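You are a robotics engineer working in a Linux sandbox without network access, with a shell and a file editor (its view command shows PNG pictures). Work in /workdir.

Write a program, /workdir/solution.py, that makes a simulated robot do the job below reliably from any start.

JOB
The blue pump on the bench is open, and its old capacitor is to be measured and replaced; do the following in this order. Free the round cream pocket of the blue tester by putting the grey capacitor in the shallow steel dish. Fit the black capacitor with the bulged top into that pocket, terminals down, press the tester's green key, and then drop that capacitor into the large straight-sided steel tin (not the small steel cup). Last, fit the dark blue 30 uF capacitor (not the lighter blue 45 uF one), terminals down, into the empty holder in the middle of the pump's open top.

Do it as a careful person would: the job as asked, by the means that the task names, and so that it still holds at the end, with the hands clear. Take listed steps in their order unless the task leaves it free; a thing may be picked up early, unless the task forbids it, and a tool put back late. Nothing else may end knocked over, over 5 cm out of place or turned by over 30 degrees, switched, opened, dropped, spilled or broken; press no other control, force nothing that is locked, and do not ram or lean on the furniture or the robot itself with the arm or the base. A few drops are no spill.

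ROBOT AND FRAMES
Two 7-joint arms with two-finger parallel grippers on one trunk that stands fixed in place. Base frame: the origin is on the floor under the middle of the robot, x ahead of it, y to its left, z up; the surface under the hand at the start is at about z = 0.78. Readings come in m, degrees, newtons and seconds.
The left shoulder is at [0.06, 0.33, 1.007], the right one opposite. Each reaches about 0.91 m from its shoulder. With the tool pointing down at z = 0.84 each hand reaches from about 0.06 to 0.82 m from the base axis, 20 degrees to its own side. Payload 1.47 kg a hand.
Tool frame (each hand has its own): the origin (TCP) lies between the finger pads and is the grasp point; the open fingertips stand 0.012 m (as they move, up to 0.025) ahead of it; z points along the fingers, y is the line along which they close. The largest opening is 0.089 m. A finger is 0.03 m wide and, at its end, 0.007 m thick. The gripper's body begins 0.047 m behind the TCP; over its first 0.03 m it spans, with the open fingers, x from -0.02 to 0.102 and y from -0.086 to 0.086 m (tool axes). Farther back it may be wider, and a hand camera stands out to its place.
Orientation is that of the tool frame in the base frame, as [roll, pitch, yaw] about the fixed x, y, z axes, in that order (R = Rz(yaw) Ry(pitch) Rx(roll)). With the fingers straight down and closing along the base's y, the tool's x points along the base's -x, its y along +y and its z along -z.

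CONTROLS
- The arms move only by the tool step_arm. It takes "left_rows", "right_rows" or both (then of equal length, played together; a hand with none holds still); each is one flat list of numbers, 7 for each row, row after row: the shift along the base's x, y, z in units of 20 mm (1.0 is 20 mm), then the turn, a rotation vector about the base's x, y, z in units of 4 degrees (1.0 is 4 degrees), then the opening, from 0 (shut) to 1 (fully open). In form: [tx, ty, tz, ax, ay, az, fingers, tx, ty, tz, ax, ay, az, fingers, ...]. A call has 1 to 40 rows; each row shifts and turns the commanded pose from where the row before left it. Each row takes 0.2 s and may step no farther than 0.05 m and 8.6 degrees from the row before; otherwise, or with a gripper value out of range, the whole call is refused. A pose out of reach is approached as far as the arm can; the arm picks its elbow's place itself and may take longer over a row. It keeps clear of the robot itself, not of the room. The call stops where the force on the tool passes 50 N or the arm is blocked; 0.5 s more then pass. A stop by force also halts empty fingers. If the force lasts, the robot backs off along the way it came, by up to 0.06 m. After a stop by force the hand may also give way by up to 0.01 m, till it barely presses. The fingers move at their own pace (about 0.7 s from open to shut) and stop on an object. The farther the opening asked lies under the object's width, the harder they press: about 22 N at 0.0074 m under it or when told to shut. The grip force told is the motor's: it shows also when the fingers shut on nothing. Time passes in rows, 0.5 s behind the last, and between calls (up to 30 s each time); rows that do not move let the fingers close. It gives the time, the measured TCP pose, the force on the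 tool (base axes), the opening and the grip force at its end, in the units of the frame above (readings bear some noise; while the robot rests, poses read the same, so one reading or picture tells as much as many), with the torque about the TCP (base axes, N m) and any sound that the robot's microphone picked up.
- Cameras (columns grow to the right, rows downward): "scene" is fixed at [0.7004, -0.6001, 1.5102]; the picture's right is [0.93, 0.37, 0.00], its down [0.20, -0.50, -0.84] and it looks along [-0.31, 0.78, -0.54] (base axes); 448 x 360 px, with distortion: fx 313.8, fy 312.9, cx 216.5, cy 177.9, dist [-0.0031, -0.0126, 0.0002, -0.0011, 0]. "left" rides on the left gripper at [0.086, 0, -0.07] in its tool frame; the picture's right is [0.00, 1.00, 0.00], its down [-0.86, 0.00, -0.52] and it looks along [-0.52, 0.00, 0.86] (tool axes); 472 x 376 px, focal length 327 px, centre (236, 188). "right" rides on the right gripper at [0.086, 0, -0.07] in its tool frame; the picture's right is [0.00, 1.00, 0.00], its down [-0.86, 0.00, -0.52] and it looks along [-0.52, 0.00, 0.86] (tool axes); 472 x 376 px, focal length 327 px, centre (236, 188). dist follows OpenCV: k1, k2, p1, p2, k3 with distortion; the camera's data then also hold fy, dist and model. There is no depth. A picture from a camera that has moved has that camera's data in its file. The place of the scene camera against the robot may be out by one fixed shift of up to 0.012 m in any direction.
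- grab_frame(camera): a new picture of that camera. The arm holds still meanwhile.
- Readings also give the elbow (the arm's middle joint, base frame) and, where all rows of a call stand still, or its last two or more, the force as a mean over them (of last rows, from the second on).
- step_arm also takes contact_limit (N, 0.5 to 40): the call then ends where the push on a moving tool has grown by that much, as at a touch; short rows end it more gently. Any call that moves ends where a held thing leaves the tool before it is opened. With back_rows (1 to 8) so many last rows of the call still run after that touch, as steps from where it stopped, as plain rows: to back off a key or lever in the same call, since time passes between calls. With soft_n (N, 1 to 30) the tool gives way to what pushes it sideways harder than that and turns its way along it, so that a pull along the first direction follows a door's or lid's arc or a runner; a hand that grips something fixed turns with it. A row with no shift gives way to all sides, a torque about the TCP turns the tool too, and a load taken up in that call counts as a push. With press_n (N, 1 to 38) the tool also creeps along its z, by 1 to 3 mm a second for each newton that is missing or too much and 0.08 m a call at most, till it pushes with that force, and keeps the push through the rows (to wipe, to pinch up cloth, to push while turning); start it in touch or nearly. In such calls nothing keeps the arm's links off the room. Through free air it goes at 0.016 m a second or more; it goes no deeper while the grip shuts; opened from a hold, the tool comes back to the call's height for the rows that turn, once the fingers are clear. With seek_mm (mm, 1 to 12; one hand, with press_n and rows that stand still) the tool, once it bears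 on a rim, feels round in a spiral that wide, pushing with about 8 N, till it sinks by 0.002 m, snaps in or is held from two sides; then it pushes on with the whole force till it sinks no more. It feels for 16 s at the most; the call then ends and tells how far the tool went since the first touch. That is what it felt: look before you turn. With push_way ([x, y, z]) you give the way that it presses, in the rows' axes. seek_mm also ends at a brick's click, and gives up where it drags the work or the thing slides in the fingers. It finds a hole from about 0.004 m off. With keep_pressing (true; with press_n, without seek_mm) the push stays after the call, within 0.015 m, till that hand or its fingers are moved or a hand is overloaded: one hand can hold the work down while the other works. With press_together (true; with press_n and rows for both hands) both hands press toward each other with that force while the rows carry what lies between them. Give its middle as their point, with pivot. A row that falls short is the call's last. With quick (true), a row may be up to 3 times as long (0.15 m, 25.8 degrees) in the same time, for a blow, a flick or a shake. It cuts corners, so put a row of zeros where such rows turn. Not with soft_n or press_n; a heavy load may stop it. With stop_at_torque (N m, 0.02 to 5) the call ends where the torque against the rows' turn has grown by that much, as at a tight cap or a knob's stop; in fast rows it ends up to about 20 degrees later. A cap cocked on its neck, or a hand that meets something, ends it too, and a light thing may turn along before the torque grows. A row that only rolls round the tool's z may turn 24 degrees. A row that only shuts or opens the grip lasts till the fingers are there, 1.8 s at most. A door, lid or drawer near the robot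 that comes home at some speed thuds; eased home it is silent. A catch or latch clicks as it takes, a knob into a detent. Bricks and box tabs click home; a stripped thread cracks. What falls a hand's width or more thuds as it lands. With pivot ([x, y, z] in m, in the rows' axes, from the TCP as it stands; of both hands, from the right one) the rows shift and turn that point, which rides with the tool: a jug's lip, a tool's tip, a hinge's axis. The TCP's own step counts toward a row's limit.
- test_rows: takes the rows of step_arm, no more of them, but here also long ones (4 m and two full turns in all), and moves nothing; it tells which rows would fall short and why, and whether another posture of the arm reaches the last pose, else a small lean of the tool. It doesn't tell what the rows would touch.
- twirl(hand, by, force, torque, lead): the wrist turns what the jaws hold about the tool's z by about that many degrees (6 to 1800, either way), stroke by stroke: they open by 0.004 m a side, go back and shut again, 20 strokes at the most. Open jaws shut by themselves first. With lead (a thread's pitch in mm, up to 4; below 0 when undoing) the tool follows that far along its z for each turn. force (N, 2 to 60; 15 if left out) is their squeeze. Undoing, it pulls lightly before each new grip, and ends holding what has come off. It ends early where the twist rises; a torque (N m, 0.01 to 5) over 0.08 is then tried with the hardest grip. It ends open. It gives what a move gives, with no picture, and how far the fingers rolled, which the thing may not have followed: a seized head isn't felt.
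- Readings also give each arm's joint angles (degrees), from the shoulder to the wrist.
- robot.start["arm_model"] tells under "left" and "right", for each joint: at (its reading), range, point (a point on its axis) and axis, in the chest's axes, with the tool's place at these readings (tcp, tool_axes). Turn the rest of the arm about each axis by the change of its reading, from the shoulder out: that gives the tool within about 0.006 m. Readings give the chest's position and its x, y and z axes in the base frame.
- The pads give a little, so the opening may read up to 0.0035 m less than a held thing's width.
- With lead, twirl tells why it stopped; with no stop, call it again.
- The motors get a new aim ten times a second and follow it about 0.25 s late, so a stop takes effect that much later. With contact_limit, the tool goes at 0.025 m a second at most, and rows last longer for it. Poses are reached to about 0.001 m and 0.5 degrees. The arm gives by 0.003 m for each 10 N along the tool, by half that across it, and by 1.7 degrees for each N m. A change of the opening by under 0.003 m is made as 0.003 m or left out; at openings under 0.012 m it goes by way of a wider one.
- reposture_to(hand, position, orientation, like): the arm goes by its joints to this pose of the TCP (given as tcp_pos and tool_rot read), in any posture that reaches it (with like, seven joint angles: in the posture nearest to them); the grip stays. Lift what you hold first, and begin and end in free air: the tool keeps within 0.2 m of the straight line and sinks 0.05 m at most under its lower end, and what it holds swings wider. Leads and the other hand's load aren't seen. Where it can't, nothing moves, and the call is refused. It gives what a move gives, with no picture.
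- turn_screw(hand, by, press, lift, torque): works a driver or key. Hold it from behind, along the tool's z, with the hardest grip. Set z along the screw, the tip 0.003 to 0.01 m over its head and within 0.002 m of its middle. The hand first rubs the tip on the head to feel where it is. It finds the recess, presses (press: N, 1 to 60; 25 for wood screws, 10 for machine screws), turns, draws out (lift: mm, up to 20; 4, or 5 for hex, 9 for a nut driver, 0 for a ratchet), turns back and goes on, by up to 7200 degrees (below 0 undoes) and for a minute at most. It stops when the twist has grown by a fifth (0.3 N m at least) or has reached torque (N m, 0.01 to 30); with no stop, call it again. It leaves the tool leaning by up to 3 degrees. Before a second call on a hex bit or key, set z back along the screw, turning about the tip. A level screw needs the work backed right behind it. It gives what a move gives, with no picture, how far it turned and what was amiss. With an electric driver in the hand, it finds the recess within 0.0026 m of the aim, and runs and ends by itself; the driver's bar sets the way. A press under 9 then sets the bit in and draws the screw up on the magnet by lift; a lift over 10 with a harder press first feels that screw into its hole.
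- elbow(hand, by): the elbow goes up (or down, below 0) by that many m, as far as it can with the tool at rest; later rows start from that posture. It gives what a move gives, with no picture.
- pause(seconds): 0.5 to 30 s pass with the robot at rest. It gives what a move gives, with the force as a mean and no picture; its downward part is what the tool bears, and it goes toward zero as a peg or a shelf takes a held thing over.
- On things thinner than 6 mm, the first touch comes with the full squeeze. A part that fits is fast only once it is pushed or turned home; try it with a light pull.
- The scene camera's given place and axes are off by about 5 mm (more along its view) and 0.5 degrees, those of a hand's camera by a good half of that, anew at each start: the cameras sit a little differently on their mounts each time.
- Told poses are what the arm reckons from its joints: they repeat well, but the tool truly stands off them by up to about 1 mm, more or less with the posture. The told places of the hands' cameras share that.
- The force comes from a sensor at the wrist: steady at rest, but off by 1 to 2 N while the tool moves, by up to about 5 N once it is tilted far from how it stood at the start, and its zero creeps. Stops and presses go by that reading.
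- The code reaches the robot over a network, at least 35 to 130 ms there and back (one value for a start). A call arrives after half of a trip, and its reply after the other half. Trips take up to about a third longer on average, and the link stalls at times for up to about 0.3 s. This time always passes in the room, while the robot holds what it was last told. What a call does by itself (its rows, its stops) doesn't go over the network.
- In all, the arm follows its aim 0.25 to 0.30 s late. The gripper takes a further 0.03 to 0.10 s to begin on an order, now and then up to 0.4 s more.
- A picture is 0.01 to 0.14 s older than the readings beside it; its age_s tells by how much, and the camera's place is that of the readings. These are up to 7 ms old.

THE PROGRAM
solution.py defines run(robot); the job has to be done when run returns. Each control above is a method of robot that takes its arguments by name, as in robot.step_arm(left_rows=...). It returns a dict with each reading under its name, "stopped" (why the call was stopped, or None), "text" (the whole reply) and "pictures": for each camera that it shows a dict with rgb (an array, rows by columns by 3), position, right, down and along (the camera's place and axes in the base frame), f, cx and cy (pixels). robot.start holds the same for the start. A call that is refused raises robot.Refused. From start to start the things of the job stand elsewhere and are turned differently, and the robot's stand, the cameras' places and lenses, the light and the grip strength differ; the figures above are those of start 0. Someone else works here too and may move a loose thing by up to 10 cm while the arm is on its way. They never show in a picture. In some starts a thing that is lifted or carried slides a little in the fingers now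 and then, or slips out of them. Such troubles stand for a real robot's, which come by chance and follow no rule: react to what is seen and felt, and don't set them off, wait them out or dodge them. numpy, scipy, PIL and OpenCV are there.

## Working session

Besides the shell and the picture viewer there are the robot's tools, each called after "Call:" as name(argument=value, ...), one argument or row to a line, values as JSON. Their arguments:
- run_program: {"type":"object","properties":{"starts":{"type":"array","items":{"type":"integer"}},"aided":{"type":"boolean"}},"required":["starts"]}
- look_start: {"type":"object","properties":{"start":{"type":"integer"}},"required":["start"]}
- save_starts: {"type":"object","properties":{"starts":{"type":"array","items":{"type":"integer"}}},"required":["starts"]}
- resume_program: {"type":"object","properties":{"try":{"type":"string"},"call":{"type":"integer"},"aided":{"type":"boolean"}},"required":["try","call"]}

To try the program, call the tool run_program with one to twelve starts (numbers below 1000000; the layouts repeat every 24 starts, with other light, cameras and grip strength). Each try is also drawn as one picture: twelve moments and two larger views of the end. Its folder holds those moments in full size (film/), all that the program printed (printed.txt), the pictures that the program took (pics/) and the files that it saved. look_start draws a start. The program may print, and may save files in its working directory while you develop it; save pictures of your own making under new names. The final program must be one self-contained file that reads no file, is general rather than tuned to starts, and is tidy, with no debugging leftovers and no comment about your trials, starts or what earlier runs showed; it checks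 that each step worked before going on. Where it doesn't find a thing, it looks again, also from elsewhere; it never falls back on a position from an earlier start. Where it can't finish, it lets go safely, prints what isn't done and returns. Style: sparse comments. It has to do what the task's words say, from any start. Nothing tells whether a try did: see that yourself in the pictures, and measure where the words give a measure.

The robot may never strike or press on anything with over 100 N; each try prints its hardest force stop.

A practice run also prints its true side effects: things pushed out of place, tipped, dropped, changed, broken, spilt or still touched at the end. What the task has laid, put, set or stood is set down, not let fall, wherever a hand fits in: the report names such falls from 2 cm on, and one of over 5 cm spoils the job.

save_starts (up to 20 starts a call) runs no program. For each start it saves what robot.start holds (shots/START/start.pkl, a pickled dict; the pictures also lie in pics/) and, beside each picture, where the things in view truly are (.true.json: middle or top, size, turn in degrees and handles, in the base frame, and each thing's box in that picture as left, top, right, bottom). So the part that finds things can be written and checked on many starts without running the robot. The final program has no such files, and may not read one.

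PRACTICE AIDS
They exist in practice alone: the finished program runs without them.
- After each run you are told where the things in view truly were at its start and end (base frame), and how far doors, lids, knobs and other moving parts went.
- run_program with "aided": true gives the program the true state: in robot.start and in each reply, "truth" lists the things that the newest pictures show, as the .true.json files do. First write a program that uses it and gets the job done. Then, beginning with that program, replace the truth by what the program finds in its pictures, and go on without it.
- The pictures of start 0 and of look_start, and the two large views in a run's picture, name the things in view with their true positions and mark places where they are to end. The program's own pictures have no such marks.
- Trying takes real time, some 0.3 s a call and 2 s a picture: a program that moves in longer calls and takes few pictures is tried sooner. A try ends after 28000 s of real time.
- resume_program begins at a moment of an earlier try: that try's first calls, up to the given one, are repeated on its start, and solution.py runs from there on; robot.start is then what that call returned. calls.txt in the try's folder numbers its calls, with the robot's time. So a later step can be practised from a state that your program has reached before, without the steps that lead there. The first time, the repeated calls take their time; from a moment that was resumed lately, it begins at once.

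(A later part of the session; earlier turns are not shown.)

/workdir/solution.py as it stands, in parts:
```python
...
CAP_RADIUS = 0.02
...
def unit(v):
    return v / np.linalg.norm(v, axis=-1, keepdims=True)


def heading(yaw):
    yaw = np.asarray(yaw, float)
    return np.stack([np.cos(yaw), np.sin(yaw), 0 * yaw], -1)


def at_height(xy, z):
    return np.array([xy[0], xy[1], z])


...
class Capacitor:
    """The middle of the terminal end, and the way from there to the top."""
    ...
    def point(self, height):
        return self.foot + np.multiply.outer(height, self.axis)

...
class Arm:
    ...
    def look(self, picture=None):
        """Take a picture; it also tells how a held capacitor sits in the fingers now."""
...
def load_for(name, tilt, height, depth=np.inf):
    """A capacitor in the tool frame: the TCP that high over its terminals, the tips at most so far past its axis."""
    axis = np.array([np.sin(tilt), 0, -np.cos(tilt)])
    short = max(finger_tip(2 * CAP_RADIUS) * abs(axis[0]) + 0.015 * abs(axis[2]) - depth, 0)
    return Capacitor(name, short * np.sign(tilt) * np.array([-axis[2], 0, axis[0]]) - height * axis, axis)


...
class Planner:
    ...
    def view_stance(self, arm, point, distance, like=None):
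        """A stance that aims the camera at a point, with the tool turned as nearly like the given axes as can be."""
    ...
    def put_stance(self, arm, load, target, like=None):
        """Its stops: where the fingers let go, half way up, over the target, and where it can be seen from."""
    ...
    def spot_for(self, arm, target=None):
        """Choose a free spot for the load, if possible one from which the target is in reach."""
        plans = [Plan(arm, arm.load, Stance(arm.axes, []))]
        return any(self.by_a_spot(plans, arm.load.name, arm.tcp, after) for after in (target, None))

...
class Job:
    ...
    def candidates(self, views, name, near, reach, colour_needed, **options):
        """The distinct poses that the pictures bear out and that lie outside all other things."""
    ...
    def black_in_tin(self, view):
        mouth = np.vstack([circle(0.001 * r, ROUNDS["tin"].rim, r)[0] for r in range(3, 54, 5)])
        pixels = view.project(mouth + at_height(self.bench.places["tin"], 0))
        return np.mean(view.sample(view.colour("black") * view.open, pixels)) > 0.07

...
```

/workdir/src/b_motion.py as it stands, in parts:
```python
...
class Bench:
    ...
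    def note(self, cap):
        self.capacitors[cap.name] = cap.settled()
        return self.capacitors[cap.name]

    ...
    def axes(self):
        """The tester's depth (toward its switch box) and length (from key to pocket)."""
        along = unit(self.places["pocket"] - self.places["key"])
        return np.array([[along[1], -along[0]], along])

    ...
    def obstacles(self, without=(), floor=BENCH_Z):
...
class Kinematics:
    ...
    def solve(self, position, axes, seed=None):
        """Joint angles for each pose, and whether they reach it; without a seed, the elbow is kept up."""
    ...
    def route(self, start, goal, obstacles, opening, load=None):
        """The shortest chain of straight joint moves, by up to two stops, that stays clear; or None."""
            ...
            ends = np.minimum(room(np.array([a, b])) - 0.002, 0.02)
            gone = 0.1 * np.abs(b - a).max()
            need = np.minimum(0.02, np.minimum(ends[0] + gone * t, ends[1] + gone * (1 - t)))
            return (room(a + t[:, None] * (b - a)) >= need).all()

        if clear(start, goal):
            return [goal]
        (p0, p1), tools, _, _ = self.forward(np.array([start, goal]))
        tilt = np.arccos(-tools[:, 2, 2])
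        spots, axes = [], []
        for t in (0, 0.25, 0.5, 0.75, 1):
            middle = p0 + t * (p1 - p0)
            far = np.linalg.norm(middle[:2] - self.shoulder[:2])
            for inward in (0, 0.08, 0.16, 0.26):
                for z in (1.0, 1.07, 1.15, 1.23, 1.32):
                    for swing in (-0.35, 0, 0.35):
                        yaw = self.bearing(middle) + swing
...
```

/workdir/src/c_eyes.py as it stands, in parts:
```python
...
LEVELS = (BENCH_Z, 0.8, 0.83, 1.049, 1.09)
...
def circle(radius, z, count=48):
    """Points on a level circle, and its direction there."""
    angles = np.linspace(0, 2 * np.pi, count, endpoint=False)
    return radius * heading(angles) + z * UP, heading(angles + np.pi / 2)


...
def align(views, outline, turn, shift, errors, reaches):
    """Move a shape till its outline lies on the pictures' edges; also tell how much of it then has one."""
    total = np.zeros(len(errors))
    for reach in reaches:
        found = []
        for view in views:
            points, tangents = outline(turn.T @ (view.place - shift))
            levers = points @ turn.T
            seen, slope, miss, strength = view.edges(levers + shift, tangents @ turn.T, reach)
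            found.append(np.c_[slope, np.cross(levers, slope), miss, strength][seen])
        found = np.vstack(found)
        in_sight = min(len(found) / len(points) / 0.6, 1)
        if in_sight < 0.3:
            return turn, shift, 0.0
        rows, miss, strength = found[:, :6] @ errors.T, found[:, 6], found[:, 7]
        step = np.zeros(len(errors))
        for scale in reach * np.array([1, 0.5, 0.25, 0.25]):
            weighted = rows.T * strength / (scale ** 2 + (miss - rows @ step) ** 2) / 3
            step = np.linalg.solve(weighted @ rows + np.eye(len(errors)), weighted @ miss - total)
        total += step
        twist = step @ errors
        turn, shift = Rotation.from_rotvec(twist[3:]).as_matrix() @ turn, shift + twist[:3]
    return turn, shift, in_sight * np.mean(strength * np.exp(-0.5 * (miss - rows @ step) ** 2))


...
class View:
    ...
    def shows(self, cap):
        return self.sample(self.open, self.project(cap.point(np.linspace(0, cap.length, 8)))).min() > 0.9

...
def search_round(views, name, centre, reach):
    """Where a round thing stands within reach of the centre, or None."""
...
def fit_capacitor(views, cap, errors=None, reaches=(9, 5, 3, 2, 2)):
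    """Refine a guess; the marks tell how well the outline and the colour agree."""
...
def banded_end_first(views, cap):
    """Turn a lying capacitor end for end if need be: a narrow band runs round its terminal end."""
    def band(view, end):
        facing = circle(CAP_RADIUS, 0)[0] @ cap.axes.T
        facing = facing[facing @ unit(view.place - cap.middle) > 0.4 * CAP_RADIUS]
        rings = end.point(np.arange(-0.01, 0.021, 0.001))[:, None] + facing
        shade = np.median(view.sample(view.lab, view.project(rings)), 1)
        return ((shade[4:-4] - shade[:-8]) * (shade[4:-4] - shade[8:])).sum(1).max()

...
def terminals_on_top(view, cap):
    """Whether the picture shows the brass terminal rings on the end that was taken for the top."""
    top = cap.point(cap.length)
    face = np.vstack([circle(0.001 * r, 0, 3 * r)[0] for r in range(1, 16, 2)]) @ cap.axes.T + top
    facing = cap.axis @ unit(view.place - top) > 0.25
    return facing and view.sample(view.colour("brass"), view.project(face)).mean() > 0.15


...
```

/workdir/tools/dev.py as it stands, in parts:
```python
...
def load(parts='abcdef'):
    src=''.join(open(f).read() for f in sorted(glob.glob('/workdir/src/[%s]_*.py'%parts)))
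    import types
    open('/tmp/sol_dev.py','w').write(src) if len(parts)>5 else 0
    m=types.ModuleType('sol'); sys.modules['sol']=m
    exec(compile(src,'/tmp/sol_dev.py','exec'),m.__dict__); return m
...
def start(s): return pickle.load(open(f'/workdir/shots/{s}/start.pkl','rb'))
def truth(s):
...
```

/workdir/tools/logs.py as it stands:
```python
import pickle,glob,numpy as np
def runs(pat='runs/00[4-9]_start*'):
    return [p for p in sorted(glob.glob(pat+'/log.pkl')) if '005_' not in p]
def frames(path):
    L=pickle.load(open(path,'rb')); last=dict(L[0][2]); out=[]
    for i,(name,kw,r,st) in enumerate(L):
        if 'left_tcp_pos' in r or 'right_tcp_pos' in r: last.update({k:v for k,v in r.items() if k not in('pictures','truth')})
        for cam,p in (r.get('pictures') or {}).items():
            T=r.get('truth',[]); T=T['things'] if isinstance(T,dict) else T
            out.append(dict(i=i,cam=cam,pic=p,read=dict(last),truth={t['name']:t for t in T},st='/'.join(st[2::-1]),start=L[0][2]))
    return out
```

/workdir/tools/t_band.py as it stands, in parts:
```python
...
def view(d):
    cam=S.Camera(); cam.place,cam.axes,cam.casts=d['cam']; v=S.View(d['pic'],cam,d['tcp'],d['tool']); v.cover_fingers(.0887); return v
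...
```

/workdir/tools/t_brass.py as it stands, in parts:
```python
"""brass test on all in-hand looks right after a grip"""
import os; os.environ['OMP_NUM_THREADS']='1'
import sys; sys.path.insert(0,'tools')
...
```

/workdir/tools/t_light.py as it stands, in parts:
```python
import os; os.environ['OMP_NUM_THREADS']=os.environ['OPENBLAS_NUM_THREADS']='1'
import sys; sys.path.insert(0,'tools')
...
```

```bash
cd /workdir; python - <<'E'
def sub(path,a,b):
    s=open(path).read(); assert s.count(a)==1,(path,a,s.count(a)); open(path,'w').write(s.replace(a,b))
sub('src/b_motion.py','tilt = np.arccos(-tools[:, 2, 2])','tilt = np.arccos(np.clip(-tools[:, 2, 2], -1, 1))')
sub('src/c_eyes.py','''        facing = circle(CAP_RADIUS, 0)[0] @ cap.axes.T
        facing = facing[facing @ unit(view.place - cap.middle) > 0.4 * CAP_RADIUS]
        rings = end.point(np.arange(-0.01, 0.021, 0.001))[:, None] + facing
''','''        ring = circle(CAP_RADIUS, 0)[0] @ cap.axes.T
        nearness = ring @ (view.place - cap.middle)
        rings = end.point(np.arange(-0.01, 0.021, 0.001))[:, None] + ring[nearness > 0.45 * nearness.max()]
''')
E
cat src/[a-f]_*.py > solution.py
cat > tools/fuzz.py <<'E'
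"""the whole job against a fake robot that goes where it is told, shows random logged pictures and fails at random"""
import os; os.environ['OMP_NUM_THREADS']=os.environ['OPENBLAS_NUM_THREADS']='1'
import sys,time,traceback,warnings,io,contextlib; sys.path.insert(0,'tools')
from dev import *; from logs import frames
import cv2; cv2.setNumThreads(1)
from scipy.spatial.transform import Rotation
S=load('abcdef'); warnings.simplefilter('error')
rng=np.random.default_rng(int(sys.argv[1])); t0=time.time(); n={}
logs=sorted(glob.glob('runs/02[4-8]_start*/log.pkl'))
def attempt(what,f):
    n[what]=n.get(what,0)+1
    try: return f()
    except (S.Retry,S.GiveUp): pass
    except Exception: print(what,traceback.format_exc()[-700:],flush=True)
class R:
    class Refused(Exception): pass
while time.time()-t0<float(sys.argv[2]):
    p=rng.choice(logs); F=[f for f in frames(p) if f['cam']!='scene']; s=int(p.split('start')[1].split('/')[0]); P=truth(s%24)
    r=R(); r.start=F[0]['start']; J=S.Job(r)
    for a in J.arms: a.look(r.start['pictures'][a.hand])
    J.bench.places={k:P[k] for k in('key','pocket','holder','dish','tin')}; J.planner.homes=list(P.values())
    for _ in range(4):
        f=F[rng.integers(len(F))]; arm=J.arms[f['cam']=='right']; arm.note(f['read']); arm.load=None
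        if rng.random()<.3: arm.load=S.load_for('blue',rng.uniform(-2.4,2.4),rng.uniform(.01,.09))
        v=attempt('look',lambda:arm.look(f['pic']))
        if v is None: continue
        name=rng.choice(['grey','black','blue']); c=v.place+rng.normal(0,.15,3)*rng.choice([.1,1,4])
        attempt('cand',lambda:J.candidates([v],name,c,rng.choice([.04,.24]),.25,levels=S.LEVELS[rng.integers(4):],fallen=True))
        attempt('round',lambda:S.search_round([v],rng.choice(list(S.CIRCLES)),c,.13))
        attempt('tin',lambda:J.black_in_tin(v))
        for _ in range(15):
            cap=S.Capacitor(name,v.place+rng.normal(0,.1,3)*rng.choice([.2,1,4]),[S.UP,S.heading(rng.uniform(0,7)),S.unit(rng.normal(size=3))][rng.integers(3)])
            attempt('fit',lambda:S.fit_capacitor([v],cap)); attempt('band',lambda:S.banded_end_first([v],cap)); attempt('top',lambda:S.terminals_on_top(v,cap)); attempt('shows',lambda:v.shows(cap))
        for _ in range(3):
            pt=S.at_height(rng.uniform([.2,-.8],[.9,.8]),rng.choice([.8,1.1]))
            st=attempt('view',lambda:J.planner.view_stance(arm,pt,.3))
            if st: attempt('route',lambda:arm.model.route(arm.q,arm.model.solve(st.stops[-1],st.axes)[0][0],J.planner.obstacles(arm,floor=.875,resting=False),arm.opening,arm.load))
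        if arm.load:
            for t in('dish','tin','pocket','holder'): attempt('put',lambda:J.planner.put_stance(arm,arm.load,t))
            attempt('spot',lambda:J.planner.spot_for(arm,'holder'))
print(n)
E
(timeout 560 python tools/fuzz.py 1 480 > /tmp/f1.txt 2>&1 &) ; timeout 560 python tools/fuzz.py 2 480 > /tmp/f2.txt 2>&1; sleep 20; cat /tmp/f1.txt /tmp/f2.txt | tail -60 | cut -c1-220
```

```text
Traceback (most recent call last):
  File "/workdir/tools/logs.py", line 5, in frames
    L=pickle.load(open(path,'rb')); last=dict(L[0][2]); out=[]
ResourceWarning: unclosed file <_io.BufferedReader name=np.str_('runs/025_start60/log.pkl')>
Exception ignored in: <_io.FileIO name='/workdir/shots/12/pics/000_scene.true.json' mode='rb' closefd=True>
Traceback (most recent call last):
  File "/workdir/tools/dev.py", line 14, in truth
    for t in json.load(open(f'/workdir/shots/{s}/pics/000_{c}.true.json'))['things']: T[t['name']]=t
ResourceWarning: unclosed file <_io.TextIOWrapper name='/workdir/shots/12/pics/000_scene.true.json' mode='r' encoding='UTF-8'>
Exception ignored in: <_io.FileIO name='/workdir/shots/12/pics/000_right.true.json' mode='rb' closefd=True>
Traceback (most recent call last):
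  File "/workdir/tools/dev.py", line 14, in truth
    for t in json.load(open(f'/workdir/shots/{s}/pics/000_{c}.true.json'))['things']: T[t['name']]=t
ResourceWarning: unclosed file <_io.TextIOWrapper name='/workdir/shots/12/pics/000_right.true.json' mode='r' encoding='UTF-8'>
Exception ignored in: <_io.FileIO name='/workdir/shots/12/pics/000_left.true.json' mode='rb' closefd=True>
Traceback (most recent call last):
  File "/workdir/tools/dev.py", line 14, in truth
    for t in json.load(open(f'/workdir/shots/{s}/pics/000_{c}.true.json'))['things']: T[t['name']]=t
ResourceWarning: unclosed file <_io.TextIOWrapper name='/workdir/shots/12/pics/000_left.true.json' mode='r' encoding='UTF-8'>
Exception ignored in: <_io.FileIO name=np.str_('runs/026_start74/log.pkl') mode='rb' closefd=True>
Traceback (most recent call last):
  File "/workdir/tools/logs.py", line 5, in frames
    L=pickle.load(open(path,'rb')); last=dict(L[0][2]); out=[]
ResourceWarning: unclosed file <_io.BufferedReader name=np.str_('runs/026_start74/log.pkl')>
Exception ignored in: <_io.FileIO name='/workdir/shots/2/pics/000_scene.true.json' mode='rb' closefd=True>
Traceback (most recent call last):
  File "/workdir/tools/dev.py", line 14, in truth
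    for t in json.load(open(f'/workdir/shots/{s}/pics/000_{c}.true.json'))['things']: T[t['name']]=t
ResourceWarning: unclosed file <_io.TextIOWrapper name='/workdir/shots/2/pics/000_scene.true.json' mode='r' encoding='UTF-8'>
Exception ignored in: <_io.FileIO name='/workdir/shots/2/pics/000_right.true.json' mode='rb' closefd=True>
Traceback (most recent call last):
  File "/workdir/tools/dev.py", line 14, in truth
    for t in json.load(open(f'/workdir/shots/{s}/pics/000_{c}.true.json'))['things']: T[t['name']]=t
ResourceWarning: unclosed file <_io.TextIOWrapper name='/workdir/shots/2/pics/000_right.true.json' mode='r' encoding='UTF-8'>
Exception ignored in: <_io.FileIO name='/workdir/shots/2/pics/000_left.true.json' mode='rb' closefd=True>
Traceback (most recent call last):
  File "/workdir/tools/dev.py", line 14, in truth
    for t in json.load(open(f'/workdir/shots/{s}/pics/000_{c}.true.json'))['things']: T[t['name']]=t
ResourceWarning: unclosed file <_io.TextIOWrapper name='/workdir/shots/2/pics/000_left.true.json' mode='r' encoding='UTF-8'>
Exception ignored in: <_io.FileIO name=np.str_('runs/027_start75/log.pkl') mode='rb' closefd=True>
Traceback (most recent call last):
  File "/workdir/tools/logs.py", line 5, in frames
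    L=pickle.load(open(path,'rb')); last=dict(L[0][2]); out=[]
ResourceWarning: unclosed file <_io.BufferedReader name=np.str_('runs/027_start75/log.pkl')>
Exception ignored in: <_io.FileIO name='/workdir/shots/3/pics/000_scene.true.json' mode='rb' closefd=True>
Traceback (most recent call last):
  File "/workdir/tools/dev.py", line 14, in truth
    for t in json.load(open(f'/workdir/shots/{s}/pics/000_{c}.true.json'))['things']: T[t['name']]=t
ResourceWarning: unclosed file <_io.TextIOWrapper name='/workdir/shots/3/pics/000_scene.true.json' mode='r' encoding='UTF-8'>
Exception ignored in: <_io.FileIO name='/workdir/shots/3/pics/000_right.true.json' mode='rb' closefd=True>
Traceback (most recent call last):
  File "/workdir/tools/dev.py", line 14, in truth
    for t in json.load(open(f'/workdir/shots/{s}/pics/000_{c}.true.json'))['things']: T[t['name']]=t
ResourceWarning: unclosed file <_io.TextIOWrapper name='/workdir/shots/3/pics/000_right.true.json' mode='r' encoding='UTF-8'>
Exception ignored in: <_io.FileIO name='/workdir/shots/3/pics/000_left.true.json' mode='rb' closefd=True>
Traceback (most recent call last):
  File "/workdir/tools/dev.py", line 14, in truth
    for t in json.load(open(f'/workdir/shots/{s}/pics/000_{c}.true.json'))['things']: T[t['name']]=t
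ResourceWarning: unclosed file <_io.TextIOWrapper name='/workdir/shots/3/pics/000_left.true.json' mode='r' encoding='UTF-8'>
{'look': 68, 'cand': 68, 'round': 68, 'tin': 68, 'fit': 1020, 'band': 1020, 'top': 1020, 'shows': 1020, 'view': 204, 'route': 178, 'put': 96, 'spot': 24}
```

```bash
cd /workdir; cat /tmp/f1.txt /tmp/f2.txt | grep -v 'ResourceWarning\|Exception ignored\|Traceback\|tools/dev.py\|tools/logs.py\|json.load\|pickle.load' | cut -c1-200 | sort | uniq -c | sort -rn | head -30; cat src/[a-f]_*.py | cmp - solution.py && echo "solution.py is the clean build"
```

```text
      1 {'look': 68, 'cand': 68, 'round': 68, 'tin': 68, 'fit': 1020, 'band': 1020, 'top': 1020, 'shows': 1020, 'view': 204, 'route': 182, 'put': 80, 'spot': 20}
      1 {'look': 68, 'cand': 68, 'round': 68, 'tin': 68, 'fit': 1020, 'band': 1020, 'top': 1020, 'shows': 1020, 'view': 204, 'route': 178, 'put': 96, 'spot': 24}
solution.py is the clean build
```

Call:
run_program(
  starts=[120,121,122,123,124,125,126,127,128,129,130,131],
)

```text
start 120: the program ran to its end; ended at 204 s after 126 calls; force stops 0; side effects: none; picture: runs/032_start120/film.png
truly, at the start (base frame, m): grey used capacitor middle [0.65, 0.065, 0.843], turned -90.0 degrees; nut dish middle [0.393, -0.124, 0.801], turned -157.0 degrees; bulged capacitor middle [0.477, 0.111, 0.825], turned -15.0 degrees; pocket of the capacitor tester top [0.65, 0.065, 0.801], turned -90.0 degrees; green test key middle [0.65, -0.03, 0.836], slid to -0.0 (shut 0.0, open 0.004); scrap tin middle [0.257, 0.345, 0.825], turned 114.0 degrees; new dark blue thirty microfarad capacitor middle [0.464, 0.181, 0.822], turned 154.0 degrees; blue pump capacitor holder top [0.55, 0.39, 1.049], turned -90.0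 degrees; blue pump cord middle [0.596, 0.241, 0.923]; blue submersible pump middle [0.548, 0.351, 0.947], turned -90.0 degrees
truly, at the end (base frame, m): grey used capacitor middle [0.394, -0.124, 0.836], turned -88.0 degrees; nut dish middle [0.393, -0.124, 0.801], turned -157.0 degrees; bulged capacitor middle [0.263, 0.347, 0.829], turned 50.0 degrees; pocket of the capacitor tester top [0.65, 0.065, 0.801], turned -90.0 degrees; green test key middle [0.65, -0.03, 0.836], slid to -0.0 (shut 0.0, open 0.004); scrap tin middle [0.257, 0.345, 0.825], turned 114.0 degrees; new dark blue thirty microfarad capacitor middle [0.55, 0.389, 1.091], turned 55.0 degrees
truly, parts that move: green test key slides from 0 (shut) to 4 (open) mm: -0 at the start, -0 to 3.4 on the way, -0 at the end; blue pump impeller turns from 0 (shut) to 360 (open) degrees: 0 at the start, 0 to 0 on the way, 0 at the end; right bench drawer slides from 0 (shut) to 330 (open) mm: 0 at the start, 0 to 0 on the way, 0 at the end
The job is done.

start 121: the program ran to its end; ended at 181 s after 111 calls; force stops 0; side effects: none; picture: runs/032_start121/film.png
truly, at the start (base frame, m): grey used capacitor middle [0.65, -0.135, 0.843], turned -90.0 degrees; nut dish middle [0.323, -0.287, 0.801], turned 3.0 degrees; bulged capacitor middle [0.475, -0.119, 0.825], turned 122.0 degrees; pocket of the capacitor tester top [0.65, -0.135, 0.801], turned -90.0 degrees; green test key middle [0.65, -0.23, 0.836], slid to -0.0 (shut 0.0, open 0.004); scrap tin middle [0.293, 0.092, 0.825], turned 159.0 degrees; new dark blue thirty microfarad capacitor middle [0.424, -0.029, 0.822], turned -119.0 degrees; blue pump capacitor holder top [0.55, 0.19, 1.049], turned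 -90.0 degrees; blue submersible pump middle [0.548, 0.151, 0.947], turned -90.0 degrees; blue pump cord middle [0.596, 0.041, 0.923]
truly, at the end (base frame, m): grey used capacitor middle [0.323, -0.288, 0.836], turned -172.0 degrees; nut dish middle [0.323, -0.287, 0.801], turned 3.0 degrees; bulged capacitor middle [0.293, 0.092, 0.829], turned -128.0 degrees; pocket of the capacitor tester top [0.65, -0.135, 0.801], turned -90.0 degrees; green test key middle [0.65, -0.23, 0.836], slid to -0.0 (shut 0.0, open 0.004); scrap tin middle [0.293, 0.092, 0.825], turned 159.0 degrees; new dark blue thirty microfarad capacitor middle [0.548, 0.189, 1.091], turned -118.0 degrees; blue pump capacitor holder top [0.55, 0.19, 1.049], turned -90.0 degrees
truly, parts that move: green test key slides from 0 (shut) to 4 (open) mm: -0 at the start, -0 to 4 on the way, -0 at the end; blue pump impeller turns from 0 (shut) to 360 (open) degrees: 0 at the start, 0 to 0 on the way, 0 at the end; orange breaker lever turns from -32 (shut) to 32 (open) degrees: -32 at the start, -32 to -32 on the way, -32 at the end
The job is done.

start 122: the program ran to its end; ended at 184 s after 112 calls; force stops 0; side effects: none; picture: runs/032_start122/film.png
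truly, at the start (base frame, m): grey used capacitor middle [0.8, 0.215, 0.843], turned -90.0 degrees; nut dish middle [0.501, 0.011, 0.801], turned -99.0 degrees; bulged capacitor middle [0.501, 0.179, 0.825], turned 90.0 degrees; pocket of the capacitor tester top [0.8, 0.215, 0.801], turned -90.0 degrees; green test key middle [0.8, 0.12, 0.836], slid to -0.0 (shut 0.0, open 0.004); scrap tin middle [0.437, 0.508, 0.825], turned -55.0 degrees; new dark blue thirty microfarad capacitor middle [0.571, 0.372, 0.822], turned 90.0 degrees; blue pump capacitor holder top [0.7, 0.54, 1.049], turned -90.0 degrees
truly, at the end (base frame, m): grey used capacitor middle [0.501, 0.01, 0.836], turned -115.0 degrees; nut dish middle [0.501, 0.011, 0.801], turned -99.0 degrees; bulged capacitor middle [0.437, 0.509, 0.829], turned 127.0 degrees; pocket of the capacitor tester top [0.8, 0.215, 0.801], turned -90.0 degrees; green test key middle [0.8, 0.12, 0.836], slid to -0.0 (shut 0.0, open 0.004); scrap tin middle [0.437, 0.508, 0.825], turned -55.0 degrees; new dark blue thirty microfarad capacitor middle [0.7, 0.54, 1.091], turned 101.0 degrees
truly, parts that move: green test key slides from 0 (shut) to 4 (open) mm: -0 at the start, -0 to 3.7 on the way, -0 at the end; orange breaker lever turns from -32 (shut) to 32 (open) degrees: -32 at the start, -32 to -32 on the way, -32 at the end; blue pump impeller turns from 0 (shut) to 360 (open) degrees: 0 at the start, 0 to 0 on the way, 0 at the end
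The job is done.

start 123: the program ran to its end; ended at 172 s after 111 calls; force stops 0; side effects: none; picture: runs/032_start123/film.png
truly, at the start (base frame, m): grey used capacitor middle [0.7, 0.215, 0.843], turned -90.0 degrees; nut dish middle [0.565, 0.045, 0.801], turned -99.0 degrees; bulged capacitor middle [0.564, 0.222, 0.825], turned -35.0 degrees; pocket of the capacitor tester top [0.7, 0.215, 0.801], turned -90.0 degrees; green test key middle [0.7, 0.12, 0.836], slid to -0.0 (shut 0.0, open 0.004); scrap tin middle [0.322, 0.533, 0.825], turned -108.0 degrees; new dark blue thirty microfarad capacitor middle [0.417, 0.389, 0.822], turned -77.0 degrees; blue pump capacitor holder top [0.6, 0.54, 1.049], turned -90.0 degrees
truly, at the end (base frame, m): grey used capacitor middle [0.566, 0.046, 0.836], turned -109.0 degrees; nut dish middle [0.565, 0.045, 0.801], turned -99.0 degrees; bulged capacitor middle [0.344, 0.526, 0.832], turned -8.0 degrees; pocket of the capacitor tester top [0.7, 0.215, 0.801], turned -90.0 degrees; green test key middle [0.7, 0.12, 0.836], slid to -0.0 (shut 0.0, open 0.004); scrap tin middle [0.323, 0.532, 0.825], turned -108.0 degrees; new dark blue thirty microfarad capacitor middle [0.601, 0.541, 1.091], turned -40.0 degrees
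truly, parts that move: green test key slides from 0 (shut) to 4 (open) mm: -0 at the start, -0 to 3.7 on the way, -0 at the end; orange breaker lever turns from -32 (shut) to 32 (open) degrees: -32 at the start, -32 to -32 on the way, -32 at the end; blue pump impeller turns from 0 (shut) to 360 (open) degrees: 0 at the start, 0 to 0 on the way, 0 at the end
The job is done.

start 124: the program ran to its end; ended at 192 s after 120 calls; force stops 0; side effects: none; picture: runs/032_start124/film.png
truly, at the start (base frame, m): grey used capacitor middle [0.85, -0.035, 0.843], turned -90.0 degrees; nut dish middle [0.524, -0.199, 0.801], turned 116.0 degrees; bulged capacitor middle [0.633, -0.024, 0.825], turned 35.0 degrees; pocket of the capacitor tester top [0.85, -0.035, 0.801], turned -90.0 degrees; green test key middle [0.85, -0.13, 0.836], slid to -0.0 (shut 0.0, open 0.004); scrap tin middle [0.464, 0.341, 0.825], turned 167.0 degrees; new dark blue thirty microfarad capacitor middle [0.524, 0.125, 0.822], turned 65.0 degrees; blue pump capacitor holder top [0.75, 0.29, 1.049], turned -90.0 degrees
truly, at the end (base frame, m): grey used capacitor middle [0.524, -0.198, 0.836], turned -89.0 degrees; nut dish middle [0.524, -0.199, 0.801], turned 116.0 degrees; bulged capacitor middle [0.461, 0.339, 0.829], turned 67.0 degrees; pocket of the capacitor tester top [0.85, -0.035, 0.801], turned -90.0 degrees; green test key middle [0.85, -0.13, 0.836], slid to -0.0 (shut 0.0, open 0.004); scrap tin middle [0.464, 0.341, 0.825], turned 167.0 degrees; new dark blue thirty microfarad capacitor middle [0.75, 0.29, 1.091], turned 92.0 degrees; blue pump capacitor holder top [0.75, 0.29, 1.049], turned -90.0 degrees
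truly, parts that move: green test key slides from 0 (shut) to 4 (open) mm: -0 at the start, -0 to 3.7 on the way, -0 at the end; orange breaker lever turns from -32 (shut) to 32 (open) degrees: -32 at the start, -32 to -32 on the way, -32 at the end; blue pump impeller turns from 0 (shut) to 360 (open) degrees: 0 at the start, 0 to 0 on the way, 0 at the end; right bench drawer slides from 0 (shut) to 330 (open) mm: 0 at the start, 0 to 0 on the way, 0 at the end
The job is done.

start 125: the program ran to its end; ended at 184 s after 116 calls; force stops 0; side effects: none; picture: runs/032_start125/film.png
truly, at the start (base frame, m): grey used capacitor middle [0.65, -0.135, 0.843], turned -90.0 degrees; nut dish middle [0.416, -0.336, 0.801], turned -87.0 degrees; bulged capacitor middle [0.431, -0.185, 0.825], turned -177.0 degrees; pocket of the capacitor tester top [0.65, -0.135, 0.801], turned -90.0 degrees; green test key middle [0.65, -0.23, 0.836], slid to -0.0 (shut 0.0, open 0.004); scrap tin middle [0.346, 0.15, 0.825], turned -52.0 degrees; new dark blue thirty microfarad capacitor middle [0.397, 0.028, 0.822], turned -109.0 degrees; blue pump capacitor holder top [0.55, 0.19, 1.049], turned -90.0 degrees; blue submersible pump middle [0.548, 0.151, 0.947], turned -90.0 degrees
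truly, at the end (base frame, m): grey used capacitor middle [0.415, -0.336, 0.836], turned -167.0 degrees; nut dish middle [0.416, -0.336, 0.801], turned -87.0 degrees; bulged capacitor middle [0.346, 0.149, 0.829], turned -66.0 degrees; pocket of the capacitor tester top [0.65, -0.135, 0.801], turned -90.0 degrees; green test key middle [0.65, -0.23, 0.836], slid to -0.0 (shut 0.0, open 0.004); scrap tin middle [0.346, 0.15, 0.825], turned -52.0 degrees; new dark blue thirty microfarad capacitor middle [0.549, 0.19, 1.091], turned -20.0 degrees
truly, parts that move: green test key slides from 0 (shut) to 4 (open) mm: -0 at the start, -0 to 4 on the way, -0 at the end; blue pump impeller turns from 0 (shut) to 360 (open) degrees: 0 at the start, 0 to 0 on the way, 0 at the end; orange breaker lever turns from -32 (shut) to 32 (open) degrees: -32 at the start, -32 to -32 on the way, -32 at the end
The job is done.

start 126: the program ran to its end; ended at 176 s after 115 calls; force stops 0; side effects: none; picture: runs/032_start126/film.png
truly, at the start (base frame, m): grey used capacitor middle [0.7, 0.115, 0.843], turned -90.0 degrees; nut dish middle [0.527, -0.114, 0.801], turned 121.0 degrees; bulged capacitor middle [0.487, 0.036, 0.825], turned 174.0 degrees; pocket of the capacitor tester top [0.7, 0.115, 0.801], turned -90.0 degrees; green test key middle [0.7, 0.02, 0.836], slid to -0.0 (shut 0.0, open 0.004); scrap tin middle [0.374, 0.434, 0.825], turned -127.0 degrees; new dark blue thirty microfarad capacitor middle [0.432, 0.171, 0.822], turned 71.0 degrees
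truly, at the end (base frame, m): grey used capacitor middle [0.527, -0.115, 0.836], turned -119.0 degrees; nut dish middle [0.527, -0.114, 0.801], turned 121.0 degrees; bulged capacitor middle [0.374, 0.434, 0.829], turned 159.0 degrees; pocket of the capacitor tester top [0.7, 0.115, 0.801], turned -90.0 degrees; green test key middle [0.7, 0.02, 0.836], slid to -0.0 (shut 0.0, open 0.004); scrap tin middle [0.374, 0.434, 0.825], turned -127.0 degrees; new dark blue thirty microfarad capacitor middle [0.602, 0.44, 1.091], turned 113.0 degrees
truly, parts that move: green test key slides from 0 (shut) to 4 (open) mm: -0 at the start, -0 to 4 on the way, -0 at the end; orange breaker lever turns from -32 (shut) to 32 (open) degrees: -32 at the start, -32 to -32 on the way, -32 at the end; blue pump impeller turns from 0 (shut) to 360 (open) degrees: 0 at the start, 0 to 0 on the way, 0 at the end; right bench drawer slides from 0 (shut) to 330 (open) mm: 0 at the start, 0 to 0 on the way, 0 at the end
The job is done.

start 127: the program ran to its end; ended at 204 s after 132 calls; force stops 0; side effects: none; picture: runs/032_start127/film.png
truly, at the start (base frame, m): grey used capacitor middle [0.75, 0.165, 0.843], turned -90.0 degrees; nut dish middle [0.517, -0.028, 0.801], turned -162.0 degrees; bulged capacitor middle [0.438, 0.156, 0.825], turned 10.0 degrees; pocket of the capacitor tester top [0.75, 0.165, 0.801], turned -90.0 degrees; green test key middle [0.75, 0.07, 0.836], slid to -0.0 (shut 0.0, open 0.004); scrap tin middle [0.374, 0.528, 0.825], turned -76.0 degrees; new dark blue thirty microfarad capacitor middle [0.478, 0.312, 0.822], turned 28.0 degrees
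truly, at the end (base frame, m): grey used capacitor middle [0.516, -0.028, 0.836], turned -115.0 degrees; nut dish middle [0.517, -0.028, 0.801], turned -162.0 degrees; bulged capacitor middle [0.397, 0.534, 0.832], turned 98.0 degrees; pocket of the capacitor tester top [0.75, 0.165, 0.801], turned -90.0 degrees; green test key middle [0.75, 0.07, 0.836], slid to -0.0 (shut 0.0, open 0.004); scrap tin middle [0.375, 0.528, 0.825], turned -76.0 degrees; new dark blue thirty microfarad capacitor middle [0.651, 0.49, 1.091], turned 28.0 degrees
truly, parts that move: green test key slides from 0 (shut) to 4 (open) mm: -0 at the start, -0 to 3.7 on the way, -0 at the end; blue pump impeller turns from 0 (shut) to 360 (open) degrees: 0 at the start, 0 to 0 on the way, 0 at the end; right bench drawer slides from 0 (shut) to 330 (open) mm: 0 at the start, 0 to 0 on the way, 0 at the end
the grey capacitor slipped out of the fingers
The job is done.

start 128: the program ran to its end; ended at 274 s after 160 calls; force stops 0; side effects: none; picture: runs/032_start128/film.png
truly, at the start (base frame, m): grey used capacitor middle [0.7, 0.215, 0.843], turned -90.0 degrees; nut dish middle [0.561, 0.084, 0.801], turned 4.0 degrees; bulged capacitor middle [0.5, 0.246, 0.825], turned 36.0 degrees; pocket of the capacitor tester top [0.7, 0.215, 0.801], turned -90.0 degrees; green test key middle [0.7, 0.12, 0.836], slid to -0.0 (shut 0.0, open 0.004); scrap tin middle [0.307, 0.562, 0.825], turned -108.0 degrees; new dark blue thirty microfarad capacitor middle [0.418, 0.359, 0.822], turned -171.0 degrees
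truly, at the end (base frame, m): grey used capacitor middle [0.562, 0.084, 0.836], turned -103.0 degrees; nut dish middle [0.561, 0.084, 0.801], turned 4.0 degrees; bulged capacitor middle [0.325, 0.579, 0.832], turned 0.0 degrees; pocket of the capacitor tester top [0.7, 0.215, 0.801], turned -90.0 degrees; green test key middle [0.7, 0.12, 0.836], slid to -0.0 (shut 0.0, open 0.004); scrap tin middle [0.308, 0.563, 0.825], turned -108.0 degrees; new dark blue thirty microfarad capacitor middle [0.602, 0.541, 1.091], turned -150.0 degrees
truly, parts that move: green test key slides from 0 (shut) to 4 (open) mm: -0 at the start, -0 to 3.7 on the way, -0 at the end; blue pump impeller turns from 0 (shut) to 360 (open) degrees: 0 at the start, 0 to 0 on the way, 0 at the end; right bench drawer slides from 0 (shut) to 330 (open) mm: 0 at the start, 0 to 0 on the way, 0 at the end
the black capacitor slipped out of the fingers
The job is done.

start 129: the program ran to its end; ended at 177 s after 116 calls; force stops 0; side effects: none; picture: runs/032_start129/film.png
truly, at the start (base frame, m): grey used capacitor middle [0.65, -0.035, 0.843], turned -90.0 degrees; nut dish middle [0.514, -0.19, 0.801], turned 89.0 degrees; bulged capacitor middle [0.514, -0.045, 0.825], turned 153.0 degrees; pocket of the capacitor tester top [0.65, -0.035, 0.801], turned -90.0 degrees; green test key middle [0.65, -0.13, 0.836], slid to -0.0 (shut 0.0, open 0.004); scrap tin middle [0.347, 0.326, 0.825], turned -168.0 degrees; new dark blue thirty microfarad capacitor middle [0.486, 0.064, 0.822], turned 35.0 degrees; blue pump capacitor holder top [0.55, 0.29, 1.049], turned -90.0 degrees
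truly, at the end (base frame, m): grey used capacitor middle [0.515, -0.192, 0.836], turned -139.0 degrees; nut dish middle [0.514, -0.19, 0.801], turned 89.0 degrees; bulged capacitor middle [0.346, 0.326, 0.829], turned 168.0 degrees; pocket of the capacitor tester top [0.65, -0.035, 0.801], turned -90.0 degrees; green test key middle [0.65, -0.13, 0.836], slid to -0.0 (shut 0.0, open 0.004); scrap tin middle [0.347, 0.326, 0.825], turned -168.0 degrees; new dark blue thirty microfarad capacitor middle [0.55, 0.289, 1.091], turned 42.0 degrees; blue pump capacitor holder top [0.55, 0.29, 1.049], turned -90.0 degrees
truly, parts that move: green test key slides from 0 (shut) to 4 (open) mm: -0 at the start, -0 to 3.9 on the way, -0 at the end; orange breaker lever turns from -32 (shut) to 32 (open) degrees: -32 at the start, -32 to -32 on the way, -32 at the end; blue pump impeller turns from 0 (shut) to 360 (open) degrees: 0 at the start, 0 to 0 on the way, 0 at the end
The job is done.

start 130: the program ran to its end; ended at 193 s after 119 calls; force stops 0; side effects: none; picture: runs/032_start130/film.png
truly, at the start (base frame, m): grey used capacitor middle [0.65, -0.035, 0.843], turned -90.0 degrees; nut dish middle [0.414, -0.185, 0.801], turned 101.0 degrees; bulged capacitor middle [0.431, 0.006, 0.825], turned -63.0 degrees; pocket of the capacitor tester top [0.65, -0.035, 0.801], turned -90.0 degrees; green test key middle [0.65, -0.13, 0.836], slid to -0.0 (shut 0.0, open 0.004); scrap tin middle [0.316, 0.2, 0.825], turned 19.0 degrees; new dark blue thirty microfarad capacitor middle [0.334, 0.041, 0.822], turned 2.0 degrees; blue submersible pump middle [0.548, 0.251, 0.947], turned -90.0 degrees; blue pump cord middle [0.598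, 0.139, 0.921]
truly, at the end (base frame, m): grey used capacitor middle [0.414, -0.186, 0.836], turned -146.0 degrees; nut dish middle [0.414, -0.185, 0.801], turned 101.0 degrees; bulged capacitor middle [0.327, 0.204, 0.829], turned -5.0 degrees; pocket of the capacitor tester top [0.65, -0.035, 0.801], turned -90.0 degrees; green test key middle [0.65, -0.13, 0.836], slid to -0.0 (shut 0.0, open 0.004); scrap tin middle [0.316, 0.2, 0.825], turned 19.0 degrees; new dark blue thirty microfarad capacitor middle [0.551, 0.29, 1.091], turned 42.0 degrees
truly, parts that move: green test key slides from 0 (shut) to 4 (open) mm: -0 at the start, -0 to 3.3 on the way, -0 at the end; orange breaker lever turns from -32 (shut) to 32 (open) degrees: -32 at the start, -32 to -32 on the way, -32 at the end; blue pump impeller turns from 0 (shut) to 360 (open) degrees: 0 at the start, 0 to 0 on the way, 0 at the end
The job is done.

start 131: the program ran to its end; ended at 165 s after 111 calls; force stops 0; side effects: none; picture: runs/032_start131/film.png
truly, at the start (base frame, m): grey used capacitor middle [0.7, -0.285, 0.843], turned -90.0 degrees; nut dish middle [0.513, -0.43, 0.801], turned 0.0 degrees; bulged capacitor middle [0.454, -0.294, 0.825], turned 5.0 degrees; pocket of the capacitor tester top [0.7, -0.285, 0.801], turned -90.0 degrees; green test key middle [0.7, -0.38, 0.836], slid to -0.0 (shut 0.0, open 0.004); scrap tin middle [0.401, 0.099, 0.825], turned 40.0 degrees; new dark blue thirty microfarad capacitor middle [0.449, -0.122, 0.822], turned 75.0 degrees; blue submersible pump middle [0.598, 0.001, 0.947], turned -90.0 degrees; blue pump cord middle [0.646, -0.109, 0.923]
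truly, at the end (base frame, m): grey used capacitor middle [0.513, -0.431, 0.836], turned -107.0 degrees; nut dish middle [0.513, -0.43, 0.801], turned 0.0 degrees; bulged capacitor middle [0.42, 0.113, 0.832], turned 30.0 degrees; pocket of the capacitor tester top [0.7, -0.285, 0.801], turned -90.0 degrees; green test key middle [0.7, -0.38, 0.836], slid to -0.0 (shut 0.0, open 0.004); scrap tin middle [0.402, 0.1, 0.825], turned 40.0 degrees; new dark blue thirty microfarad capacitor middle [0.6, 0.039, 1.091], turned 50.0 degrees
truly, parts that move: green test key slides from 0 (shut) to 4 (open) mm: -0 at the start, -0 to 4 on the way, -0 at the end; blue pump impeller turns from 0 (shut) to 360 (open) degrees: 0 at the start, 0 to 0 on the way, 0 at the end
The job is done.
```

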